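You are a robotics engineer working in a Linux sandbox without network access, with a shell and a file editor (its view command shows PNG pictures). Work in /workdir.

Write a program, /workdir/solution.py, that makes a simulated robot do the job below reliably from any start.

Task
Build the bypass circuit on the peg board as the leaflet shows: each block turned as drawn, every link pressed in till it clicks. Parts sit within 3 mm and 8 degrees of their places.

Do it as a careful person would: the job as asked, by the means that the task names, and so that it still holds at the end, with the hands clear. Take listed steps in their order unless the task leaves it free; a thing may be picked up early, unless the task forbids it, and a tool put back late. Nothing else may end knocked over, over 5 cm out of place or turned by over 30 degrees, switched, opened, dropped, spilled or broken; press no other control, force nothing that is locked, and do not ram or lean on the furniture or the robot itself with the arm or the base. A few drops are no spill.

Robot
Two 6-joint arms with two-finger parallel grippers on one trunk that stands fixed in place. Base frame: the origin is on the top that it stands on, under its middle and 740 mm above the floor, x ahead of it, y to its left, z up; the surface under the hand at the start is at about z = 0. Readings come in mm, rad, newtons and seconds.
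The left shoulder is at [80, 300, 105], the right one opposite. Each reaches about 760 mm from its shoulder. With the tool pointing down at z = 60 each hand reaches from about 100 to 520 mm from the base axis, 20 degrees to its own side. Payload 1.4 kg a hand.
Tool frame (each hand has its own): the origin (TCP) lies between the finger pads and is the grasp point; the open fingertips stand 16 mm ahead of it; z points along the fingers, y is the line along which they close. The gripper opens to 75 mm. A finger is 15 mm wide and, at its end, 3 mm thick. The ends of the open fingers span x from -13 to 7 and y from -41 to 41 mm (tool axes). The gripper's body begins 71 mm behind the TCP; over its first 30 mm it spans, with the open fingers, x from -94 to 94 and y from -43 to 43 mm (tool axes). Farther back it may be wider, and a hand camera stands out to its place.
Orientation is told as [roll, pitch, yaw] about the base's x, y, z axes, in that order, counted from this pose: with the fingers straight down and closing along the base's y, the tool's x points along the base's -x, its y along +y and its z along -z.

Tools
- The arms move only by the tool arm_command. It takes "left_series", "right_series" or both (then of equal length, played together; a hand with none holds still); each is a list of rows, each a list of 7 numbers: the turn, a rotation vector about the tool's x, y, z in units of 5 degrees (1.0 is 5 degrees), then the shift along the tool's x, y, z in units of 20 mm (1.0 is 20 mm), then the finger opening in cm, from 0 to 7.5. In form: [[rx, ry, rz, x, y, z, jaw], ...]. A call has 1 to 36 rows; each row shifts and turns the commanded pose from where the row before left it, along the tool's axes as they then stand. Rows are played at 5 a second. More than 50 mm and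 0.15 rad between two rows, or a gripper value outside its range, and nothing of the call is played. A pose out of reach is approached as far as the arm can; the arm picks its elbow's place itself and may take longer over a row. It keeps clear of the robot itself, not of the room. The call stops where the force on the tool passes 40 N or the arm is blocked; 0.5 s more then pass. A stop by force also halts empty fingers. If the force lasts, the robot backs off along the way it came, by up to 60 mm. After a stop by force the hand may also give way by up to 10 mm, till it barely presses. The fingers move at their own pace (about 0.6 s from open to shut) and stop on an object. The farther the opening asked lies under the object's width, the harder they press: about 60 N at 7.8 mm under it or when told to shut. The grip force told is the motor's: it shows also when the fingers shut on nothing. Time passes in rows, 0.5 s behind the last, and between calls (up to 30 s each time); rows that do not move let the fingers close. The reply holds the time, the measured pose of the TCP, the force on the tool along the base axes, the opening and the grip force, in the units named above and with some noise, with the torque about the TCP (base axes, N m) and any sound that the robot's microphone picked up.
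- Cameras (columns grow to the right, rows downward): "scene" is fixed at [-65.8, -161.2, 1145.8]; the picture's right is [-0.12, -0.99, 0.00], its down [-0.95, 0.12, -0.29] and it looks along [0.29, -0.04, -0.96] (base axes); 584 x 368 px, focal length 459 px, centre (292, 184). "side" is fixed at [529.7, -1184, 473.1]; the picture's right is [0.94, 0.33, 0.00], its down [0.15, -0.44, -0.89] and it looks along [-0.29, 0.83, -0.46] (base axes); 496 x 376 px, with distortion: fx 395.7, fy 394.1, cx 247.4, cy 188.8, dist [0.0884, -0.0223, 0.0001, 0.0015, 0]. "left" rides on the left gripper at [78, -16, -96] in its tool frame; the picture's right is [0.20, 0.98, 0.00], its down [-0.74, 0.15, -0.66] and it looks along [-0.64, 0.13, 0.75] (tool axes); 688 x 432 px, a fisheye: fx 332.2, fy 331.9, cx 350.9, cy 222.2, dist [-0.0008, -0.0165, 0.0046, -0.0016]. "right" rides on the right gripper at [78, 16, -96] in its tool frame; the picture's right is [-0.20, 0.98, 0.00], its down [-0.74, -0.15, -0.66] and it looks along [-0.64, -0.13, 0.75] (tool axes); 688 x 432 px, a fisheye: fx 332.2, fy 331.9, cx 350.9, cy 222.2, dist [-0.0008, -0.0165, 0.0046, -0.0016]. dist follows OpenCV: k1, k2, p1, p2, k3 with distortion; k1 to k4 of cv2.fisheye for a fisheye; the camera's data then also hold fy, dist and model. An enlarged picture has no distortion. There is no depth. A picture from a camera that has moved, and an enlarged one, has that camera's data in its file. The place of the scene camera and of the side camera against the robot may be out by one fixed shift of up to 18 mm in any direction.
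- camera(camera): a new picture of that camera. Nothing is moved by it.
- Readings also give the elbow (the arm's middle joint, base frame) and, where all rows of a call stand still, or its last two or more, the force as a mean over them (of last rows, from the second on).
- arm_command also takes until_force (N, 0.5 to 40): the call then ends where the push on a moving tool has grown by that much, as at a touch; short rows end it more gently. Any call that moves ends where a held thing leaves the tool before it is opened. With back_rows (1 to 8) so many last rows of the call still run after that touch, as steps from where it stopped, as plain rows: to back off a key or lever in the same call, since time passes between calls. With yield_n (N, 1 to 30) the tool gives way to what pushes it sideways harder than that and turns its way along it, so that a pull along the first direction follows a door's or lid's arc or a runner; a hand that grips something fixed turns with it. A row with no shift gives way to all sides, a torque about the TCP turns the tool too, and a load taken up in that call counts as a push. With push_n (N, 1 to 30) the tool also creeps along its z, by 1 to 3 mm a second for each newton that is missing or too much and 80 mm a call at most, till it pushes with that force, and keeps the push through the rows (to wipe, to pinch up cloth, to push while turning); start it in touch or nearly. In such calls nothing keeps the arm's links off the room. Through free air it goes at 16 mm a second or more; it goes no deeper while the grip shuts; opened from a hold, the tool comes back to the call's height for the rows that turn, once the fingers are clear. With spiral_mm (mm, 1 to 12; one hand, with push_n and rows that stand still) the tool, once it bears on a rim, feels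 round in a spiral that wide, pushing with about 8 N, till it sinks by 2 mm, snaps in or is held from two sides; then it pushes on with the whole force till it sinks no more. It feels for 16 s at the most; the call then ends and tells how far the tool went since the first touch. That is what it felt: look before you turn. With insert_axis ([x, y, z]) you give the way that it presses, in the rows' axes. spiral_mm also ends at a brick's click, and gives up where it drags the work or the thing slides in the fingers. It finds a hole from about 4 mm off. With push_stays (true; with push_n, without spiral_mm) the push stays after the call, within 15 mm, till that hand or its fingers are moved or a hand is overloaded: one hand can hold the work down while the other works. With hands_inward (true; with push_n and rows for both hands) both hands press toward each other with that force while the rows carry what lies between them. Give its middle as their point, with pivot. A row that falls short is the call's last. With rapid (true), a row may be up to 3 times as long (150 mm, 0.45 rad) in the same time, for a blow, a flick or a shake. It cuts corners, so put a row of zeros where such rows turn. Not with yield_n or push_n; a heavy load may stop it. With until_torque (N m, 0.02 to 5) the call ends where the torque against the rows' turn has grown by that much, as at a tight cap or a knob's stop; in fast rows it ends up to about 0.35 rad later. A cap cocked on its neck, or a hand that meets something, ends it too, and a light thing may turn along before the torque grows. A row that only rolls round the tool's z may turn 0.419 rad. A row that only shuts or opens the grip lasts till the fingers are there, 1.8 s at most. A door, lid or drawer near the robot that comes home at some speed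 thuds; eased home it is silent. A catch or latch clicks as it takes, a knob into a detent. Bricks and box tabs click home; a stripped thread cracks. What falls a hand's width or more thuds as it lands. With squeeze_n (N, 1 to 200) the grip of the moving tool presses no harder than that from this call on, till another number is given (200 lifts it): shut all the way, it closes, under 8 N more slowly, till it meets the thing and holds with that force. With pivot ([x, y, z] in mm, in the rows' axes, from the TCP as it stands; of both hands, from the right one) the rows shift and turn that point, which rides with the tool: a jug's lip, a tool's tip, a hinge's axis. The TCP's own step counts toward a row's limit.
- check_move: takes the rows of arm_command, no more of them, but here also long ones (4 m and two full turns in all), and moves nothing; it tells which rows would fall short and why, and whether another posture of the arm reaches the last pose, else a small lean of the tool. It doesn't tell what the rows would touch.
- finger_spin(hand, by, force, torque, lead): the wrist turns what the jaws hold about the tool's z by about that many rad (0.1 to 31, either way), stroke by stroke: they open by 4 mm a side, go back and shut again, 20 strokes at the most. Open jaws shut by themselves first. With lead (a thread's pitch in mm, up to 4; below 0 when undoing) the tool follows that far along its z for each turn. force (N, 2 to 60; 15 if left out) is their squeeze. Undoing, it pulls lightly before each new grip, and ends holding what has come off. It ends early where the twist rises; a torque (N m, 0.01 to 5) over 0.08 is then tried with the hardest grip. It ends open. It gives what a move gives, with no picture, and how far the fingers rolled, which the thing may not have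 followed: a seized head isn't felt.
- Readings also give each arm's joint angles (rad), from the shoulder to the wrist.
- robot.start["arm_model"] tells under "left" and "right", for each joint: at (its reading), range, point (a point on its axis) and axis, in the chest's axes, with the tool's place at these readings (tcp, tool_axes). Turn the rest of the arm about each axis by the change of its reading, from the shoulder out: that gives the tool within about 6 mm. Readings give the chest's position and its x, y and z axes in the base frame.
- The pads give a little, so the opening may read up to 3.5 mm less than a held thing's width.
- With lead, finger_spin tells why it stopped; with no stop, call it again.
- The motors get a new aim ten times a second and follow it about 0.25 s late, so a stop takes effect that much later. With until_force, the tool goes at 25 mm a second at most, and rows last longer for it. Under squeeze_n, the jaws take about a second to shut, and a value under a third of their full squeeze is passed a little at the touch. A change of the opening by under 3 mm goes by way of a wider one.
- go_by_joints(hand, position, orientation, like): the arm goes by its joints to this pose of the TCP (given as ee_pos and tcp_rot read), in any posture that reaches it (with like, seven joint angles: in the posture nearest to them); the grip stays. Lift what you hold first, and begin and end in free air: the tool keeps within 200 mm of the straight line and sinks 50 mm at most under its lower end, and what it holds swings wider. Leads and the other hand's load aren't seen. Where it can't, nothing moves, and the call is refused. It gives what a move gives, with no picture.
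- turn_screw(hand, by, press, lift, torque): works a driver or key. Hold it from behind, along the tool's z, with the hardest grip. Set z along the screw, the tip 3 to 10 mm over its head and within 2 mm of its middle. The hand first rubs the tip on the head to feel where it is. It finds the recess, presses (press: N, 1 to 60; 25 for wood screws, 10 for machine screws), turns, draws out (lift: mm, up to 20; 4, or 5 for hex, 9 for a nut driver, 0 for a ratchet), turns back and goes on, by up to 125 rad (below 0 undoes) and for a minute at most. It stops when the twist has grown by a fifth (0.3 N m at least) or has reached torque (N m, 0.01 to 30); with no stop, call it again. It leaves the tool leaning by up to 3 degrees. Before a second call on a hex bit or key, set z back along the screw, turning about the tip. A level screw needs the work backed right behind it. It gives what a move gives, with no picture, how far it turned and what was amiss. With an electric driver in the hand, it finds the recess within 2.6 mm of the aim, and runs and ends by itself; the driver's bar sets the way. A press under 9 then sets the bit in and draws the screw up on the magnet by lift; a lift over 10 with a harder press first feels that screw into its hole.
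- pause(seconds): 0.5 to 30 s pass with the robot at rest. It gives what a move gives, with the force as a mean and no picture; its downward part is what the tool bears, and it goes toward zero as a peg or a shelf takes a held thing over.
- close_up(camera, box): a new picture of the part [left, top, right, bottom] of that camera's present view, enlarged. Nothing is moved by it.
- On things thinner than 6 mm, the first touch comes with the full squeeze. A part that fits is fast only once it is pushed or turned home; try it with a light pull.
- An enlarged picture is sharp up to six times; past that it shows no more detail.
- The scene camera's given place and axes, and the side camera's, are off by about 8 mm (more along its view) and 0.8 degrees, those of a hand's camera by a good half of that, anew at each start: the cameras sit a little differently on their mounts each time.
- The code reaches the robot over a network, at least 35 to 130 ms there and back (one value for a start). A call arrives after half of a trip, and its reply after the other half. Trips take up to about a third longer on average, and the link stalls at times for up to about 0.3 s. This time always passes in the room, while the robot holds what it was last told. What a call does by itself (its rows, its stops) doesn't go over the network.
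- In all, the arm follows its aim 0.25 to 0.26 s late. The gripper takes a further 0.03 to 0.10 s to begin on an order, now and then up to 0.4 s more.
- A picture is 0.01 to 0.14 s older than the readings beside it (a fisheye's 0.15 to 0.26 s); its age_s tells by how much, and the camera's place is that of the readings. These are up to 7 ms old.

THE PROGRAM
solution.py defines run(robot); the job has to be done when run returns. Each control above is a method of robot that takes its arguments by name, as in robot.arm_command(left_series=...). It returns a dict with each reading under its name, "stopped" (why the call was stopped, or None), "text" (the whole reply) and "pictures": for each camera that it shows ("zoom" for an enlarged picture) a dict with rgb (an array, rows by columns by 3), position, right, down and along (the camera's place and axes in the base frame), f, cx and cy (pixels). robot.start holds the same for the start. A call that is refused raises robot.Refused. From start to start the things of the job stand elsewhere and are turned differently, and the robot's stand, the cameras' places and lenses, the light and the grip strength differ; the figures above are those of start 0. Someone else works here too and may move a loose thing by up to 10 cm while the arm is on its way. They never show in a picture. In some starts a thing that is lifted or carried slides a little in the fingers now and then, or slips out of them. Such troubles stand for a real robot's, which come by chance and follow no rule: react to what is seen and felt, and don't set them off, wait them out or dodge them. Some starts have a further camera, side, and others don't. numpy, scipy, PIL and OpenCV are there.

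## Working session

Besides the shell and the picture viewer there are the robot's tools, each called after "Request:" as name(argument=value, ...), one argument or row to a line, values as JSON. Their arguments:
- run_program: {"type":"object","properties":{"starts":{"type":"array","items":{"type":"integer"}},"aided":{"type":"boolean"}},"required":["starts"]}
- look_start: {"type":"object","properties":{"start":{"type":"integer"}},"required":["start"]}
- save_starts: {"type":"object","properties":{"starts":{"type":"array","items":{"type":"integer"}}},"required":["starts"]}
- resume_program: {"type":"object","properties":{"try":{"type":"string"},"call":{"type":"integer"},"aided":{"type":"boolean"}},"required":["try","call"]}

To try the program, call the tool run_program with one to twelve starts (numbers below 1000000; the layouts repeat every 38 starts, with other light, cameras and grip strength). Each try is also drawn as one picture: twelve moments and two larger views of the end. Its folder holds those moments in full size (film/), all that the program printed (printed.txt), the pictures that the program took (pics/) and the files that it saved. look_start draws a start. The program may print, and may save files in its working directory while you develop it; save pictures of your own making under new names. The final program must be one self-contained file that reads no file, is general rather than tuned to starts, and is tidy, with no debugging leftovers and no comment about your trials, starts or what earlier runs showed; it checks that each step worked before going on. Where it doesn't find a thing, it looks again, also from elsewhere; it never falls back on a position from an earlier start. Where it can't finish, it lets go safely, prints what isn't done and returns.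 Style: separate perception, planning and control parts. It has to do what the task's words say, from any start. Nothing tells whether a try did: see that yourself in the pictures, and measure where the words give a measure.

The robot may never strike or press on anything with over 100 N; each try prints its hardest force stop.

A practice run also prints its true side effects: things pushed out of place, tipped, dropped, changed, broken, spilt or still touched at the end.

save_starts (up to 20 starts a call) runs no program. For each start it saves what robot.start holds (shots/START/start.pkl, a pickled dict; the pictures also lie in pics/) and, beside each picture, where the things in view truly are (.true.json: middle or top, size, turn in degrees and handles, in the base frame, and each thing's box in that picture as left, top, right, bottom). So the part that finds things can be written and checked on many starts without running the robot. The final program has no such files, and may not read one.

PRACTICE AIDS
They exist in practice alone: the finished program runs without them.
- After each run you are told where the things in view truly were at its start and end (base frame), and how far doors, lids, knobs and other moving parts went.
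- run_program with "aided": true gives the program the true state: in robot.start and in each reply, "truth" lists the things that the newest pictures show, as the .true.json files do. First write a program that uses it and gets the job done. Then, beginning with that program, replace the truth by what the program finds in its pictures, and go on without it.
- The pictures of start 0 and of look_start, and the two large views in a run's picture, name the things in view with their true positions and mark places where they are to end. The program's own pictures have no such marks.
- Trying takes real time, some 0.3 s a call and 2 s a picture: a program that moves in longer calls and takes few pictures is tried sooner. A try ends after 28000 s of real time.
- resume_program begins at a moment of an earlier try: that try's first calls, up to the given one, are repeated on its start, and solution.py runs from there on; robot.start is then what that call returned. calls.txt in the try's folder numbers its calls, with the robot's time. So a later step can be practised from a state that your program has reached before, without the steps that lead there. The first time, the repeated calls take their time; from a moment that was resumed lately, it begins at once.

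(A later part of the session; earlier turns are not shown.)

```bash
cd /workdir/src; cat 40_room.py 45_grasps.py 50_planner.py
```

```text
# ======================================================================
# Planning: room for the arms, and paths
# ======================================================================

ARM_PIECES = [  # the index of the joint frame that carries the piece, and the piece
    (0, coarse_box((-36, -36, -105), (36, 36, 0))),
    (1, coarse_box((-36, -42, -36), (36, 42, 306))),
    (2, coarse_box((-42, -45, -42), (80, 45, 92))),
    (2, coarse_box((60, -38, 26), (278, 38, 94))),
    (3, coarse_box((-45, -42, -108), (52, 42, 34))),
    (5, coarse_box((-34, -34, -70), (34, 34, 34))),
    (6, coarse_box((-96, -44, -101), (9, 44, -62))),
]
CAMERA_CASE = box((-12, -12, -22), (12, 12, 2), spacing=8.0)
CAMERA_STALK = coarse_box((0, -24, -125), (80, 24, -100))
KEEP_OUT = [((84, -22, -128), 65), ((-36, 0, -68), 119), ((-23, 0, 19), 103)]   # spheres that bar the upper arm's axis
FINGER_BODIES = {side: [Solid(piece.corners, spacing=3.0 + 5 * index) for index, piece in enumerate(pieces)]
                 + [box((-95, min(side, 26 * side), -71), (7, max(side, 26 * side), -42), spacing=10.0)]
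                 for side, pieces in FINGER_PIECES.items()}


def hand_bodies(side, tool, opening):
    bodies = [Body(piece, tool @ shift(0, finger * opening / 2, 0), margin)
              for finger, pieces in FINGER_BODIES.items() for piece, margin in zip(pieces, (0.0, 1.0, 3.0))]
    return bodies + [Body(CAMERA_CASE, tool @ MOUNTS[side], 3.0), Body(CAMERA_STALK, tool, 3.0)]


def arm_bodies(side, joints, opening):
    """All of an arm, from its foot to its fingers."""
    frames = joint_frames(side, joints)
    return [Body(piece, frames[index], 4.0) for index, piece in ARM_PIECES] + hand_bodies(side, frames[-1], opening)


class Room:
    """What stands in an arm's way, above a floor."""

    def __init__(self, bodies, floor=-np.inf):
        self.bodies, self.floor = bodies, floor
        self.centres = np.array([apply(body.pose, body.solid.centre) for body in bodies])
        self.reaches = np.array([body.solid.radius + body.margin for body in bodies])
        self.planes = [body.solid.planes @ inverse(body.pose) - [0, 0, 0, body.margin] for body in bodies]

    def clearance(self, movers, enough=10.0):
        """The least gap between the movers and the room, margins taken off, or `enough`."""
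        def gap(points, planes):
            return (points @ planes[:, :3].T + planes[:, 3]).max(-1).min()

        least = enough
        for mover in movers:
            centre, reach = apply(mover.pose, mover.solid.centre), mover.solid.radius + mover.margin
            if centre[2] - reach - self.floor < least:
                least = min(least, apply(mover.pose, mover.solid.corners)[:, 2].min() - mover.margin - self.floor)
            for index in np.flatnonzero(np.linalg.norm(self.centres - centre, axis=1) - self.reaches - reach < least):
                if gap(centre, self.planes[index]) - reach < least:
                    body = self.bodies[index]
                    corners = apply(inverse(mover.pose) @ body.pose, body.solid.corners)
                    least = min(least, gap(corners, mover.solid.planes) - body.margin - mover.margin,
                                gap(apply(mover.pose, mover.solid.hull_points), self.planes[index]) - mover.margin)
        return least


@dataclass
class Posture:
    """What decides an arm's outline, apart from its joint angles."""
    side: int
    offsets: np.ndarray
    opening: float = 75.0
    load: Body = None         # a held part, in the tool's frame

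    def joints_for(self, tool, spare=0.06):
        """Joint angles that put the tool there and keep off the joints' ends, or None."""
        joints = solve_joints(self.side, tool)
        return joints if joints is not None and self.allows(joints, spare) else None

    def allows(self, joints, spare):
        low, high = joint_limits(self.side)
        if np.any(joints - self.offsets < low + spare) or np.any(joints - self.offsets > high - spare):
            return False
        _, ahead, _, pitch, _, _ = to_cylinder(joints)
        if SHOULDER_OFFSET + ahead - WRIST_LINK * math.sin(pitch) < 70 + 100 * spare:
            return False
        if ahead > 330:
            return True
        frames = joint_frames(self.side, joints - self.offsets)
        centres = apply(inverse(frames[1]) @ frames[-1], [np.multiply(centre, (1, self.side, 1)) for centre, _ in KEEP_OUT])
        centres[:, 2] -= np.clip(centres[:, 2], 0, UPPER_ARM)
        return np.all(np.linalg.norm(centres, axis=1) > [radius + 50 * spare for _, radius in KEEP_OUT])

    def clearance(self, room, joints, enough=10.0):
        bodies = arm_bodies(self.side, joints, self.opening)[2:]
        if self.load:
            bodies.append(Body(self.load.solid, forward(self.side, joints) @ self.load.pose))
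        return room.clearance(bodies, enough)


def line_path(posture, start, end, step):
    """Joint angles that take the tool straight from one pose to another, or None."""
    path = [posture.joints_for(tool, -0.1) for tool in poses_between(start, end, step, step / 200)]
    return None if any(joints is None for joints in path) else path


def sweep(start, end):
    """Joint angles between two postures, with the wrist kept level as it swings round the arm's foot."""
    a, b = to_cylinder(start), to_cylinder(end)
    heading, ahead, up, pitch, swing, roll = np.abs(b - a)
    length = math.hypot(heading * (max(a[1], b[1]) + 120) + 170 * swing, ahead + 240 * pitch, up) + 45 * roll
    count = int(max(length / 28, math.hypot(heading + roll, pitch, swing) / 0.11)) + 1
    return [from_cylinder(*(a + (b - a) * share)) for share in np.arange(1, count + 1) / count]


def raised(joints, height, inward=0.0, upright=0.0):
    """A posture with the wrist higher, nearer by a share and the hand straighter by a share."""
    heading, ahead, up, pitch, swing, roll = to_cylinder(joints)
    up = min(up + height, 400.0)
    ahead = min(ahead + inward * (230 - ahead), math.sqrt(505 ** 2 - up ** 2))
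    return from_cylinder(heading, ahead, up, pitch * (1 - upright), swing * (1 - upright), roll)


def find_path(posture, room, start, end, wanted=12.0):
    """A free way between two postures, as low as may be, or None."""
    ends = [(to_cylinder(joints), posture.clearance(room, joints, wanted)) for joints in (start, end)]

    def is_free(joints):
        need = min(wanted, *(gap - 1.5 + 0.12 * np.abs((to_cylinder(joints) - place) * [300, 1, 1, 200, 200, 60]).max()
                             for place, gap in ends))
        return posture.allows(joints, -0.1) and posture.clearance(room, joints, need) >= need

    random = np.random.default_rng(0)
    detours = [[]] + [[raised(joints, height, inward, inward) for joints in (start, end)]
                      for inward in (0.0, 0.4, 1.0) for height in (12, 25, 45, 80, 130)]
    detours += [[raised(joints, *random.random(3) * [180, 1, 1]) + random.normal(0, [0.25, 0, 0, 0, 0, 0.6])
                 for joints in (start, end)] for _ in range(60)]
    for stops in detours:
        legs = [sweep(a, b) for a, b in zip([start] + stops, stops + [end])]
        path = [joints for leg in legs for joints in leg + leg[-1:]][:-1]
        if all(map(is_free, path[::5] + path)):
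            return path
    return None


def viewpoints(posture, room, target, distances, clearance):
    """Postures (cost, joint angles) in which the hand's camera has the target in front of the fingers."""
    found = []
    for distance, tilt, heading in itertools.product(distances, (0, -18, 18, 34), np.arange(16) * np.pi / 8):
        axes = rot_z(heading) @ rot_y(-tilt * DEG) @ DOWN
        sight = axes @ unit(np.array([-0.45, 0.1 * posture.side, 0.89]))
        eye = target - distance * sight
        joints = posture.joints_for(pose(axes, eye - axes @ MOUNTS[posture.side][:3, 3]), 0.12)
        if joints is not None and posture.clearance(room, joints, clearance) >= clearance \
                and not hidden((target - 40 * sight)[None], eye, room.bodies)[0]:
            found.append((distance / 60 + abs(tilt) / 25, joints))
    return found


# ======================================================================
# Planning: grasps and handovers
# ======================================================================

@dataclass(eq=False)
class Grasp:
    pose: np.ndarray          # of the tool, in the part's frame
    axis: int                 # the part's axis along which the fingers close
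    width: float
    cost: float = 0.0
    entry: np.ndarray = None  # the tool's pose before the fingers close, which may turn the part
    span: float = None        # the width that the part shows to the fingers then

    def __post_init__(self):
        if self.entry is None:
            self.entry, self.span = self.pose, self.width


def grasps(kind, part_pose):
    """The ways to pinch a part from above, the best first."""
    down = -part_pose[2, :3]
    widths = kind.size - [0, 0, kind.is_link * PIN_LENGTH]
    found = []
    for axis, sign in itertools.product(range(3), (1, -1)):
        if abs(down[axis]) > np.sin(28 * DEG):
            continue
        closing = sign * np.eye(3)[axis]
        ahead = unit(down - down[axis] * np.eye(3)[axis])
        across = np.cross(closing, ahead)
        half_depth, half_length = np.abs([ahead, across]) @ widths / 2
        slides = (0, -3, 3) if half_length < 10 else (0,) if kind.is_link and axis == 2 else (0, -8, 8)
        for lean, overlap, slide in itertools.product((0, -14, 14, -28, 26, -38, -46), (1.0, 0.6), slides):
            axes = np.stack([across, closing, ahead], 1) @ rot_y(lean * DEG)
            lowest = max(ahead @ axes @ [x, 0, FINGERTIP] for x in (-7, 6))
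            pad = across @ axes @ [-2, 0, 10]
            depth = overlap * min(2 * half_depth - 2.8, 13.0) - half_depth
            position = kind.centre + (depth - lowest) * ahead + (slide - pad) * across
            found.append(Grasp(pose(axes, position), axis, widths[axis],
                               (lean / 20) ** 2 + 5 * (1 - overlap) + 1.5 * bool(slide)))
    return sorted(found, key=lambda grasp: grasp.cost)


def skewed(kind, grasp):
    """Variants of a grasp that meet the part at an angle and turn it square as the fingers close."""
    if kind.is_link and grasp.axis == 0:
        return
    closing = grasp.pose[:3, 1]
    along = unit(np.eye(3)[np.argmax(np.abs(grasp.pose[:3, 2]))])
    for yaw, roll in itertools.product((0, -15, 15, -30, 30), (0, -20, 20) if kind.is_link else (0,)):
        if yaw or roll:
            rotation = turn(along * yaw * DEG) @ turn(np.cross(closing, along) * roll * DEG)
            entry = pose(rotation, kind.centre - rotation @ kind.centre) @ grasp.pose
            span = grasp.width + 30 * math.sin(abs(yaw) * DEG) + 12 * math.sin(abs(roll) * DEG)
            yield replace(grasp, entry=entry, span=span, cost=grasp.cost + (abs(yaw) + abs(roll)) / 10)


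MEETING_TURNS = Rotation.random(1500, random_state=0).as_matrix()
MEETING_GAP, MEETING_RUN = 9.0, 45.0


def hands_fit(giver, given, taker, taken):
    """The room that two hands leave each other on one part, in the handover and on their ways out."""
    least = 10.0
    for give, take, back, forth in ((0, 1, 0, 0), (0, 1, 0, 12), (1, 0, 0, 0), (1, 0, 12, 0)):
        a = hand_bodies(giver, given.pose @ shift(0, 0, -back), given.width + 2 * MEETING_GAP * give)
        b = hand_bodies(taker, taken.pose @ shift(0, 0, -forth), taken.width + 2 * MEETING_GAP * take)
        least = min(Room(a).clearance(b, least), Room(b).clearance(a, least))
    return least


def find_meeting(giver, given, taker, taken, room):
    """A pose in the air at which one arm can take a part from the other, or None."""
    options = []
    for position, rotation in itertools.product(((260, 0, 140), (330, 0, 140), (280, 0, 200)), MEETING_TURNS):
        place = pose(rotation, position)
        tools = place @ given.pose, place @ taken.pose
        if max(tool[2, 2] for tool in tools) > 0.2 or (tools[0][1, 2] - tools[1][1, 2]) * giver.side > 0:
            continue
        joints = [posture.joints_for(tool @ shift(0, 0, -back), 0.12)
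                  for posture, tool in zip((giver, taker), tools) for back in (0, MEETING_RUN)]
        if all(angles is not None for angles in joints):
            options.append((position[2] / 100 + np.abs(np.array(joints)[:, 3:]).max(), place, joints))
    for _, place, joints in sorted(options, key=lambda option: option[0])[:40]:
        giving, taking = arm_bodies(giver.side, joints[0], 75), arm_bodies(taker.side, joints[2], 75)
        apart = min(Room(a).clearance(b[:6], 25) for a, b in ((giving, taking), (taking, giving)))
        if apart >= 25 and all(posture.clearance(room, angles, 15) >= 15
                               for posture, angles in zip((giver, giver, taker, taker), joints)):
            return place
    return None


# ======================================================================
# Planning: which part goes where, by which hand
# ======================================================================

HOVER = 35.0
SPOT = Solid([(46 * np.cos(a), 46 * np.sin(a), z) for a in np.arange(12) * np.pi / 6 for z in (1, 20)], spacing=12.0)


def parked(side):
    return np.array([2.3 * side, 0.1, 1.6, 1.44, 0.0, 0.0])


def looking_width(grasp):
    """An opening at which the camera sees the whole part between the fingers."""
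    return min(75.0, grasp.span + 44)


@dataclass(frozen=True)
class Care:
    """How much room a grasp has to leave."""
    gap: float                # between the open finger and the part
    clearance: float          # to everything else
    skews: bool = False
    spares_loose_parts: bool = True


CARES = [Care(6.0, 1.5), Care(4.0, -0.5), Care(4.0, -0.5, True), Care(4.0, -4.0, True, False)]


@dataclass
class Delivery:
    """Where a held part goes: into a slot, onto the table, or to the other hand."""
    target: np.ndarray
    cost: float
    slot: Slot = None
    taken: Grasp = None


@dataclass
class Plan:
    part: Part
    side: int
    grasp: Grasp
    care: Care
    hover: np.ndarray         # joint angles above the grasp
    cost: float


def resting(kind, part_pose):
    """The part laid squarely on the table at the origin, the same side up."""
    up = part_pose[2, :3]
    axis = np.argmax(np.abs(up))
    rotation = turn_onto(np.sign(up[axis]) * np.eye(3)[axis], np.array([0.0, 0.0, 1.0]))
    if up[axis] < 0 and axis == 2:
        rotation = rot_x(np.pi)
    centred = pose(rotation, -rotation @ kind.centre)
    return lifted(centred, -apply(centred, kind.bounds.corners)[:, 2].min())


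class Planner:
    """Plans the next move of one part toward the open slots of its kind."""

    def __init__(self, layout, part, slots, joints, care):
        self.layout, self.part, self.kind, self.joints, self.care = layout, part, part.kind, joints, care
        self.others = [other.body for other in layout.loose if other is not part]
        self.slots = [slot for slot in slots if slot.kind is part.kind and self.is_free(layout.board @ slot.pose, -2.0)]
        self.postures = {side: Posture(side, layout.calibration.offsets(side)) for side in joints}
        self.rooms = {side: Room(layout.fixed_bodies() + self.others * care.spares_loose_parts
                                 + arm_bodies(-side, parked(-side), 75), floor=-3.0) for side in joints}
        self.upright_grasps = [grasp for grasp in grasps(part.kind, np.eye(4)) if grasp.cost < 2.0]
        self.into_slot = functools.cache(self._into_slot)

    def is_free(self, part_pose, clearance, bodies=()):
        bodies = [*bodies, *self.others]
        return not bodies or Room(bodies).clearance([Body(self.kind.bounds, part_pose)], clearance) >= clearance

    def access(self, side, part_pose, grasp, picking=False):
        """The cost and the hover posture of picking along the fingers or of placing from above, or None."""
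        posture, tool = self.postures[side], part_pose @ (grasp.entry if picking else grasp.pose)
        low = posture.joints_for(tool)
        high = None if low is None else posture.joints_for(backed(tool, HOVER) if picking else lifted(tool, HOVER))
        if high is None:
            return None
        opening = (grasp.span if picking else grasp.width) + 2 * self.care.gap
        gap = replace(posture, opening=opening).clearance(self.rooms[side], low, 5.0)
        if gap < self.care.clearance or replace(posture, opening=looking_width(grasp)).clearance(
                self.rooms[side], high, 5.0) < self.care.clearance + 2:
            return None
        return 0.6 * (5.0 - gap) + 0.3 * abs(low[5]) + 1.5 * max(0.0, 0.9 - high[2]), high

    def _into_slot(self, side, grasp):
        """The best way to seat the part as it is held, or None."""
        if self.kind.is_link and grasp.axis != 1:
            return None
        options = []
        for slot, yaw in itertools.product(self.slots, np.arange(0, 6, self.kind.period)):
            target = self.layout.board @ slot.pose @ pose(rot_z(yaw))
            if access := self.access(side, target, grasp):
                options.append(Delivery(target, access[0], slot))
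        return min(options, key=lambda option: option.cost, default=None)

    def spots(self, near):
        """Free places on the table, those first that are near a point and the board."""
        places = self.layout.open_table()
        order = np.argsort(np.linalg.norm(places - near[:2], axis=1)
                           + 1.5 * np.linalg.norm(places - self.layout.board[:2, 3], axis=1))
        room = Room(self.layout.fixed_bodies() + self.others)
        return (place for place in places[order] if room.clearance([Body(SPOT, shift(*place, 0))], 1.0) >= 1.0)

    def onto_table(self, side, grasp, rest, onward):
        """A free place where the part can be set down in this rest, or None.

        With `onward`, a hand must be able to seat it from there.
        """
        if (rest @ grasp.pose)[2, 2] > -0.7:
            return None
        seating = [(other, next_grasp) for next_grasp in self.upright_grasps * onward for other in self.postures
                   if self.into_slot(other, next_grasp)]
        if onward and not seating:
            return None
        middle = np.array([330.0, 200.0 * side])
        for place in self.spots(self.part.centre if onward else middle):
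            options = []
            for yaw in np.arange(12) * np.pi / 6:
                target = flat_pose(*place, yaw) @ rest
                if self.postures[side].joints_for(lifted(target @ grasp.pose, HOVER + 20), 0.15) is None:
                    continue
                costs = [next_grasp.cost for other, next_grasp in seating if self.postures[other].joints_for(
                    lifted(target @ next_grasp.pose, HOVER + 20), 0.25) is not None]
                if costs or not onward:
                    options.append((min(costs, default=0.0), yaw, target))
            for _, _, target in sorted(options, key=lambda option: option[:2]):
                if self.access(side, target, grasp) and (
                        not onward or any(self.access(other, target, next_grasp, True) for other, next_grasp in seating)):
                    return Delivery(target, 8.0)
        return None

    def to_other_hand(self, side, grasp):
        """A handover after which the other hand can stand the part upright, or None."""
        takes = [taken for taken in self.upright_grasps if taken.axis != grasp.axis
                 and (not self.kind.is_link or 0 in (taken.axis, grasp.axis))]
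        room = Room(self.layout.fixed_bodies(), floor=25.0)
        for taken in sorted(takes, key=lambda taken: taken.cost + 3 * (self.into_slot(-side, taken) is None)):
            if hands_fit(side, grasp, -side, taken) > 1.5:
                meeting = find_meeting(self.postures[side], grasp, self.postures[-side], taken, room)
                if meeting is not None:
                    return Delivery(meeting, 8.0, taken=taken)
        return None

    def ways(self):
        """The kinds of delivery as functions of side and grasp, the best first."""
        rest, upright = resting(self.kind, self.part.pose), resting(self.kind, np.eye(4))
        relay = functools.partial(self.onto_table, rest=upright, onward=True)
        aside = [functools.partial(self.onto_table, rest=attitude, onward=False) for attitude in (upright, rest)]
        if self.part.pose[2, 2] > 0.8:
            return [self.into_slot, relay, aside[0]]
        return [self.into_slot, relay, aside[0], self.to_other_hand, aside[1]]

    def delivery(self, side, grasp, may_hand_over):
        """What to do with the part as it is now held, or None."""
        ways = [way for way in self.ways() if may_hand_over or way != self.to_other_hand]
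        return next(filter(None, (way(side, grasp) for way in ways)), None)

    def plan(self, direct_only=False):
        """The grasp that leads to the best delivery, or None."""
        picks, options = [], grasps(self.kind, self.part.pose)
        if self.care.skews:
            options = [variant for grasp in options for variant in skewed(self.kind, grasp)]
        for grasp in options:
            for side in self.postures:
                if direct_only and picks and grasp.cost > 2.0:
                    continue
                if access := self.access(side, self.part.pose, grasp, True):
                    travel = np.abs(access[1] - self.joints[side]).max()
                    gaps = [pose_gap(miss, self.part.pose @ grasp.entry) for miss in self.part.misses]
                    cost = (grasp.cost + access[0] + 0.8 * min(travel, 1.5)
                            + 3 * sum(distance < 12 and angle < 10 * DEG for distance, angle in gaps))
                    picks.append(Plan(self.part, side, grasp, self.care, access[1], cost))
        picks.sort(key=lambda pick: pick.cost)
        direct = [replace(pick, cost=pick.cost + delivery.cost) for pick in picks[:40]
                  if (delivery := self.into_slot(pick.side, pick.grasp))]
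        best = min(direct, key=lambda pick: pick.cost, default=None)
        if direct_only or (best and best.cost < picks[0].cost + 8):
            return best
        for way in self.ways()[1:]:
            for pick in picks[:40 if way == self.to_other_hand else 6]:
                if way(pick.side, pick.grasp):
                    return replace(pick, cost=pick.cost + 8)
        return best
```

```bash
cd /workdir/src; cat 60_control.py 65_scout.py
```

```text
# ======================================================================
# Control: the arms and their cameras
# ======================================================================

TOUCH = 10.0
ROW_UNITS = np.array([5 * DEG] * 3 + [20] * 3)
DOWNWARD = np.array([0.0, 0.0, -1.0])


class Trouble(Exception):
    """A step didn't work out."""


class Arm:
    """One arm: where it truly is, what it holds, and the calls that move it."""

    def __init__(self, rig, name):
        self.rig, self.name, self.side = rig, name, SIDES[name]
        self.jaw = self.opening = 75.0
        self.part = self.grasp = None
        self.deliveries = 0       # how often it has set out with the held part
        self.play = np.zeros(6)
        self.motor_joints = None

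    def read(self, reply):
        told = pose(Rotation.from_euler("xyz", reply[self.name + "_tcp_rot"]).as_matrix() @ DOWN,
                    reply[self.name + "_ee_pos"])
        joints = solve_joints(self.side, told)
        if joints is None:
            angles = np.array(reply[self.name + "_joint angles"])[[0, 1, 3, 4, 5, 6]] - [0, 0, 0, 0, np.pi / 2, 0]
            joints = angles * [-self.side, 1, 1, 1, self.side, self.side]
        if self.motor_joints is not None:
            self.play = np.clip(self.play - (joints - self.motor_joints), -BACKLASH, BACKLASH)
        self.motor_joints = joints
        self.opening = reply[self.name + "_grip_width"]

    @property
    def link_joints(self):
        return self.motor_joints + self.play

    @property
    def joints(self):
        return self.link_joints + self.rig.calibration.offsets(self.side)

    @property
    def tool(self):
        return forward(self.side, self.joints)

    @property
    def camera(self):
        return self.rig.calibration.camera(self.side, self.link_joints)

    @property
    def posture(self):
        load = self.part and Body(self.part.kind.bounds, inverse(self.grasp.pose))
        return Posture(self.side, self.rig.calibration.offsets(self.side), max(self.opening, self.jaw), load)

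    @property
    def load(self):
        """The held part as a list of bodies."""
        return [Body(self.part.kind.bounds, self.tool @ inverse(self.grasp.pose), 1.5)] if self.part else []

    @property
    def bodies(self):
        return arm_bodies(self.side, self.joints, self.opening) + self.load

    def holds(self, width):
        return -3.0 < self.opening - width < 2.5

    def _play(self, twists, **options):
        """Play rows; tells whether they were stopped."""
        rows = [[*map(float, twist / ROW_UNITS), self.jaw / 10] for twist in twists]
        return bool(self.rig.call("arm_command", **{self.name + "_series": rows}, **options)["stopped"])

    def follow(self, path, force=None):
        """Go through joint angles, one row for each.  With a force, a touch ends it; tells whether one did."""
        for first in range(0, len(path), 24):
            lead = self.motor_joints - self.joints
            poses = [forward(self.side, self.motor_joints)]
            for joints in path[first:first + 24]:
                poses += poses_between(poses[-1], forward(self.side, joints + lead), 48.0, 0.145)
            twists = [pose_twist(inverse(a) @ b) for a, b in zip(poses, poses[1:])]
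            stopped = any(self._play(twists[row:row + 36], **({"until_force": force} if force else {}))
                          for row in range(0, len(twists), 36))
            if self.part and not self.holds(self.grasp.width):
                raise Trouble(f"the {self.part.kind.name} slipped in the {self.name} hand")
            if stopped and not force:
                raise Trouble(f"the {self.name} arm was stopped: {self.rig.reply['stopped']}")
            if stopped:
                return True
        return False

    def line(self, target, step=15.0, force=None):
        path = line_path(self.posture, self.tool, target, step)
        if path is None:
            raise Trouble(f"the {self.name} hand can't reach its aim")
        return self.follow(path, force)

    def advance(self, target, way, distance):
        """Go to a distance short of a pose along a direction, but not back; tells whether it met something.

        Going back would take the joints through their slack and spoil the aim.
        """
        left = (target[:3, 3] - self.tool[:3, 3]) @ way
        return self.line(shift(*(-min(distance, left - 0.2) * way)) @ target, 4.0, force=TOUCH)

    def approach(self, target, way, distances):
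        """Near a pose along a direction in stages, each of which makes up for the last one's error."""
        if any(self.advance(target, way, distance) for distance in distances):
            raise Trouble(f"the {self.name} hand met something on its way")

    def set_jaw(self, opening):
        self.jaw = float(np.clip(opening, 0, 75))
        self._play(np.zeros((2, 6)))

    def grip(self, part, grasp):
        self.set_jaw(0)
        if not self.holds(grasp.width):
            raise Trouble(f"the {self.name} hand didn't get the {part.kind.name}")
        self.part, self.grasp, self.deliveries = part, grasp, 0

    def release(self, gap):
        self.part = self.grasp = None
        self.set_jaw(self.opening + 2 * gap)

    def picture(self):
        self.rig.call("pause", seconds=0.5)
        return Picture(self.rig.call("camera", camera=self.name)["pictures"][self.name])


class Rig:
    """The robot as a whole."""

    def __init__(self, robot):
        self.robot = robot
        self.calibration = Calibration()
        self.arms = {side: Arm(self, name) for name, side in SIDES.items()}
        self.clicks = 0           # links heard going home, less those heard coming out
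        self.read(robot.start)

    def read(self, reply):
        self.reply = reply
        heard = str(reply.get("heard"))
        self.clicks += ("snap" in heard or "click" in heard) - ("pop" in heard)
        for arm in self.arms.values():
            arm.read(reply)

    def call(self, name, **arguments):
        try:
            reply = getattr(self.robot, name)(**arguments)
        except self.robot.Refused as refusal:
            raise Trouble(f"a call was refused: {refusal}") from None
        if "left_ee_pos" in reply:
            self.read(reply)
        return reply

    def scene_picture(self):
        """The scene camera's view at about a pixel to the millimetre."""
        whole = self.call("camera", camera="scene")["pictures"]["scene"]
        scale = min(4, math.ceil(whole["position"][2] / whole["f"] / 1.1))
        size = np.array(whole["rgb"].shape[1::-1]) / scale
        boxes = [[*(size * cell).tolist(), *(size * cell + size).tolist()] for cell in np.ndindex(scale, scale)]
        tiles = [self.call("close_up", camera="scene", box=corners)["pictures"]["zoom"] for corners in boxes]
        return stitched(whole, tiles, scale)


# ======================================================================
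# Control: going about and looking
# ======================================================================

class Scout:
    """Moves the arms about the table and keeps the layout up to date from their cameras."""

    def __init__(self, rig):
        self.rig, self.arms, self.calibration = rig, rig.arms, rig.calibration
        self.layout = Layout(rig.calibration)
        self.scene_camera = None

    def room(self, arm):
        loose = [part.body for part in self.layout.loose]
        return Room(self.layout.fixed_bodies() + loose + self.arms[-arm.side].bodies, BLOCK_HEIGHT)

    def travel(self, arm, goal, wanted=12.0):
        """Take an arm to a posture by a free way."""
        if goal is None:
            raise Trouble(f"the {arm.name} hand can't reach its aim")
        room, tool = self.room(arm), forward(arm.side, goal)
        for attempt in range(3):
            distance, angle = pose_gap(arm.tool, tool)
            if attempt and distance < 8 and angle < 3 * DEG:
                return
            paths = (find_path(arm.posture, room, arm.joints, goal, gap) for gap in (wanted, wanted / 2, 2.0))
            path = sweep(arm.joints, goal) if distance < 20 and angle < 6 * DEG else next(filter(None, paths), None)
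            if path is None:
                raise Trouble(f"the {arm.name} arm has no free way")
            arm.follow(path)
        if pose_gap(arm.tool, tool)[0] > 12:
            raise Trouble(f"the {arm.name} arm fell short")

    def park(self, arm, wanted=20.0):
        if np.abs(arm.joints - parked(arm.side)).max() > 0.15:
            self.travel(arm, parked(arm.side), wanted)

    def robot_bodies(self):
        return [body for arm in self.arms.values() for body in arm.bodies]

    def screens(self, arm):
        """What of the robot can hide things from this arm's camera."""
        return gripper_blockers(arm.tool, arm.opening) + arm.bodies[:2] + arm.load + self.arms[-arm.side].bodies

    def see_fingers(self, arm, picture):
        fit = fit_fingers((picture, arm.camera), arm.tool, arm.opening)
        if fit.support > 0.7:
            self.calibration.see_fingers(arm.side, inverse(arm.camera) @ fit.pose, fit.covariance)

    def see_board(self, arm, picture):
        """The board's pose as this arm has to reckon with it here, or None."""
        doubt = self.calibration.doubt(arm.side, arm.link_joints)
        fit = self.layout.fit_board((picture, arm.camera), self.screens(arm), doubt)
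        if fit.support < 0.55 or fit.count < 60:
            return None
        seen = inverse(arm.camera) @ fit.pose
        self.calibration.see_board(arm.side, arm.link_joints, seen, fit.covariance)
        return arm.camera @ seen

    def see_load(self, arm, picture):
        held = fit_load((picture, arm.camera), arm.tool, arm.opening, arm.part.kind, inverse(arm.grasp.pose))
        if held is not None:
            arm.grasp = Grasp(inverse(held), arm.grasp.axis, arm.grasp.width)

    def see_parts(self, arm, picture, point, radius):
        view, screens = (picture, arm.camera), self.screens(arm)
        self.layout.see_rack(view, screens)
        return self.layout.see_parts(view, screens, point[:2] - radius, point[:2] + radius, HAND_DOUBT)

    def views_of(self, point, distances, clearance):
        """Arms and postures from which a point shows, the best first."""
        options = []
        for arm in self.arms.values():
            room = Room(self.layout.fixed_bodies() + arm_bodies(-arm.side, parked(-arm.side), 75), BLOCK_HEIGHT)
            options += [(cost + 0.3 * np.abs(joints - arm.joints).max(), arm, joints) for cost, joints
                        in viewpoints(replace(arm.posture, opening=75.0), room, point, distances, clearance)]
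        return [option[1:] for option in sorted(options, key=lambda option: option[0])]

    def pictures_of(self, point, most, distances=(200, 260), clearance=20.0):
        """Pictures (arm, picture) of a point, each taken from another side."""
        eyes = []
        for arm, joints in self.views_of(point, distances, clearance):
            eye = self.calibration.camera(arm.side, joints)[:3, 3]
            if len(eyes) < most and all(np.linalg.norm(eye - other) > 110 for other in eyes):
                eyes.append(eye)
                self.park(self.arms[-arm.side])
                arm.jaw = 75.0
                self.travel(arm, joints)
                yield arm, arm.picture()

    def find_board(self, scene):
        """Get a first rough place for the board, from the scene camera or else from high over the table."""
        from_hands = ((picture, arm.camera) for y in (-250.0, 0.0, 250.0)
                      for arm, picture in self.pictures_of(np.array([300.0, y, 0.0]), 1, (440,), 60.0))
        for view in itertools.chain([(scene, scene.told)], from_hands):
            for ranges in ((120, 440, 6), (180, 520, 45)):
                fit = locate(self.layout.board_members(), view, shift(320, 0, 0), ranges, spread(0.8, 2, 10, 10))
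                if fit.support > 0.5:
                    self.calibration.state[:3] = *fit.pose[:2, 3], yaw_of(fit.pose)
                    return fit.pose if view[0] is scene else self.layout.board
        raise Trouble("the board was not found")

    def calibrate(self, arm):
        """Learn the arm's errors from those views of the board that tell the most about them."""
        def merit(view):
            cost, joints = view
            doubt = self.calibration.doubt(arm.side, joints) / spread(0.3, 0.3, 1.0, 1.0)
            return np.log1p(doubt ** 2).sum() - 1.2 * cost if good else -abs(cost - 4.7)

        self.park(self.arms[-arm.side], 30.0)
        views = viewpoints(arm.posture, self.room(arm), self.layout.board[:3, 3], (210, 280, 360, 440), 45.0)
        good = 0
        for _ in range(min(8, len(views))):
            _, joints = views.pop(int(np.argmax([merit(view) for view in views])))
            with contextlib.suppress(Trouble):
                self.travel(arm, joints, 45.0)
            picture = arm.picture()
            self.see_fingers(arm, picture)
            good += self.see_board(arm, picture) is not None
            if good == 4:
                break

    def set_up(self):
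        """Clear the scene camera's view, find the board, calibrate both arms on it and take in the table."""
        for arm in self.arms.values():
            self.see_fingers(arm, arm.picture())
            drawn_in = np.array([arm.joints[0], -0.35, 2.0, 1.45, 0.0, 0.0])
            arm.follow(sweep(arm.joints, drawn_in) + sweep(drawn_in, parked(arm.side)))
        scene, robot = self.rig.scene_picture(), self.robot_bodies()
        from_board = inverse(self.find_board(scene)) @ scene.told
        rough = self.layout.board
        self.layout.see_fixed_things((scene, rough @ from_board), robot)
        for arm in sorted(self.arms.values(), key=lambda arm: arm.side * rough[1, 3]):
            self.calibrate(arm)
        self.scene_camera = self.layout.board @ from_board
        self.take_in(scene, robot)

    def take_in(self, scene, robot):
        self.layout.see_fixed_things((scene, self.scene_camera), robot)
        self.layout.see_parts((scene, self.scene_camera), robot, *WORKSPACE, SCENE_DOUBT)

    def survey(self):
        """Look at the whole table again through the scene camera."""
        for arm in self.arms.values():
            self.park(arm)
        self.take_in(self.rig.scene_picture(), self.robot_bodies())

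    def inspect(self, point, kind=None):
        """Look round a point, from a second side too unless a part of this kind turns up."""
        point = np.array([*point[:2], 10.0])
        elsewhere = [part for part in self.layout.loose if np.linalg.norm(part.centre - point) > 40]
        for arm, picture in self.pictures_of(point, 2):
            if any(part.kind is kind and part not in elsewhere for part in self.see_parts(arm, picture, point, 160)):
                return

    def look_further(self, cells, anchor):
        """Look at the stretch of these cells of the table where a part is likeliest to lie."""
        neighbours = np.linalg.norm(cells[:, None] - cells, axis=-1) < 70
        best = np.argmax(neighbours @ np.exp(-np.linalg.norm(cells - anchor[:2, 3], axis=1) / 200))
        point = np.array([*cells[best], 10.0])
        self.layout.cell_doubts[self.layout.near(point, 45)] = HAND_DOUBT
        for arm, picture in self.pictures_of(point, 1):
            self.see_parts(arm, picture, point, 200)

    def search(self, for_links):
        """The looks to take for a missing part, from the quickest to the most thorough."""
        anchor = self.layout.rack if for_links and self.layout.rack is not None else self.layout.board
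        for doubt, most in ((SCENE_DOUBT, 3), (SCENE_DOUBT, 14), (HAND_DOUBT, 40)):
            for _ in range(most):
                if len(cells := self.layout.unseen(doubt)):
                    yield functools.partial(self.look_further, cells, anchor)
            yield self.survey

    def misfits(self, slots, pictures=()):
        """Those of the slots whose parts are seen from two sides not to sit right."""
        middle = apply(self.layout.board, np.mean([slot.pose[:3, 3] for slot in slots], 0))
        doubts = collections.Counter()
        for arm, picture in itertools.chain(pictures, self.pictures_of(middle, 3)):
            if (board := self.see_board(arm, picture)) is not None:
                sits = {slot: self.layout.sits((picture, arm.camera), self.screens(arm), board, slot) for slot in slots}
                slots = [slot for slot in slots if not sits[slot]]
                doubts.update(slot for slot in slots if sits[slot] is not None)
            if not slots:
                break
        return [slot for slot in slots if doubts[slot] >= 2]
```

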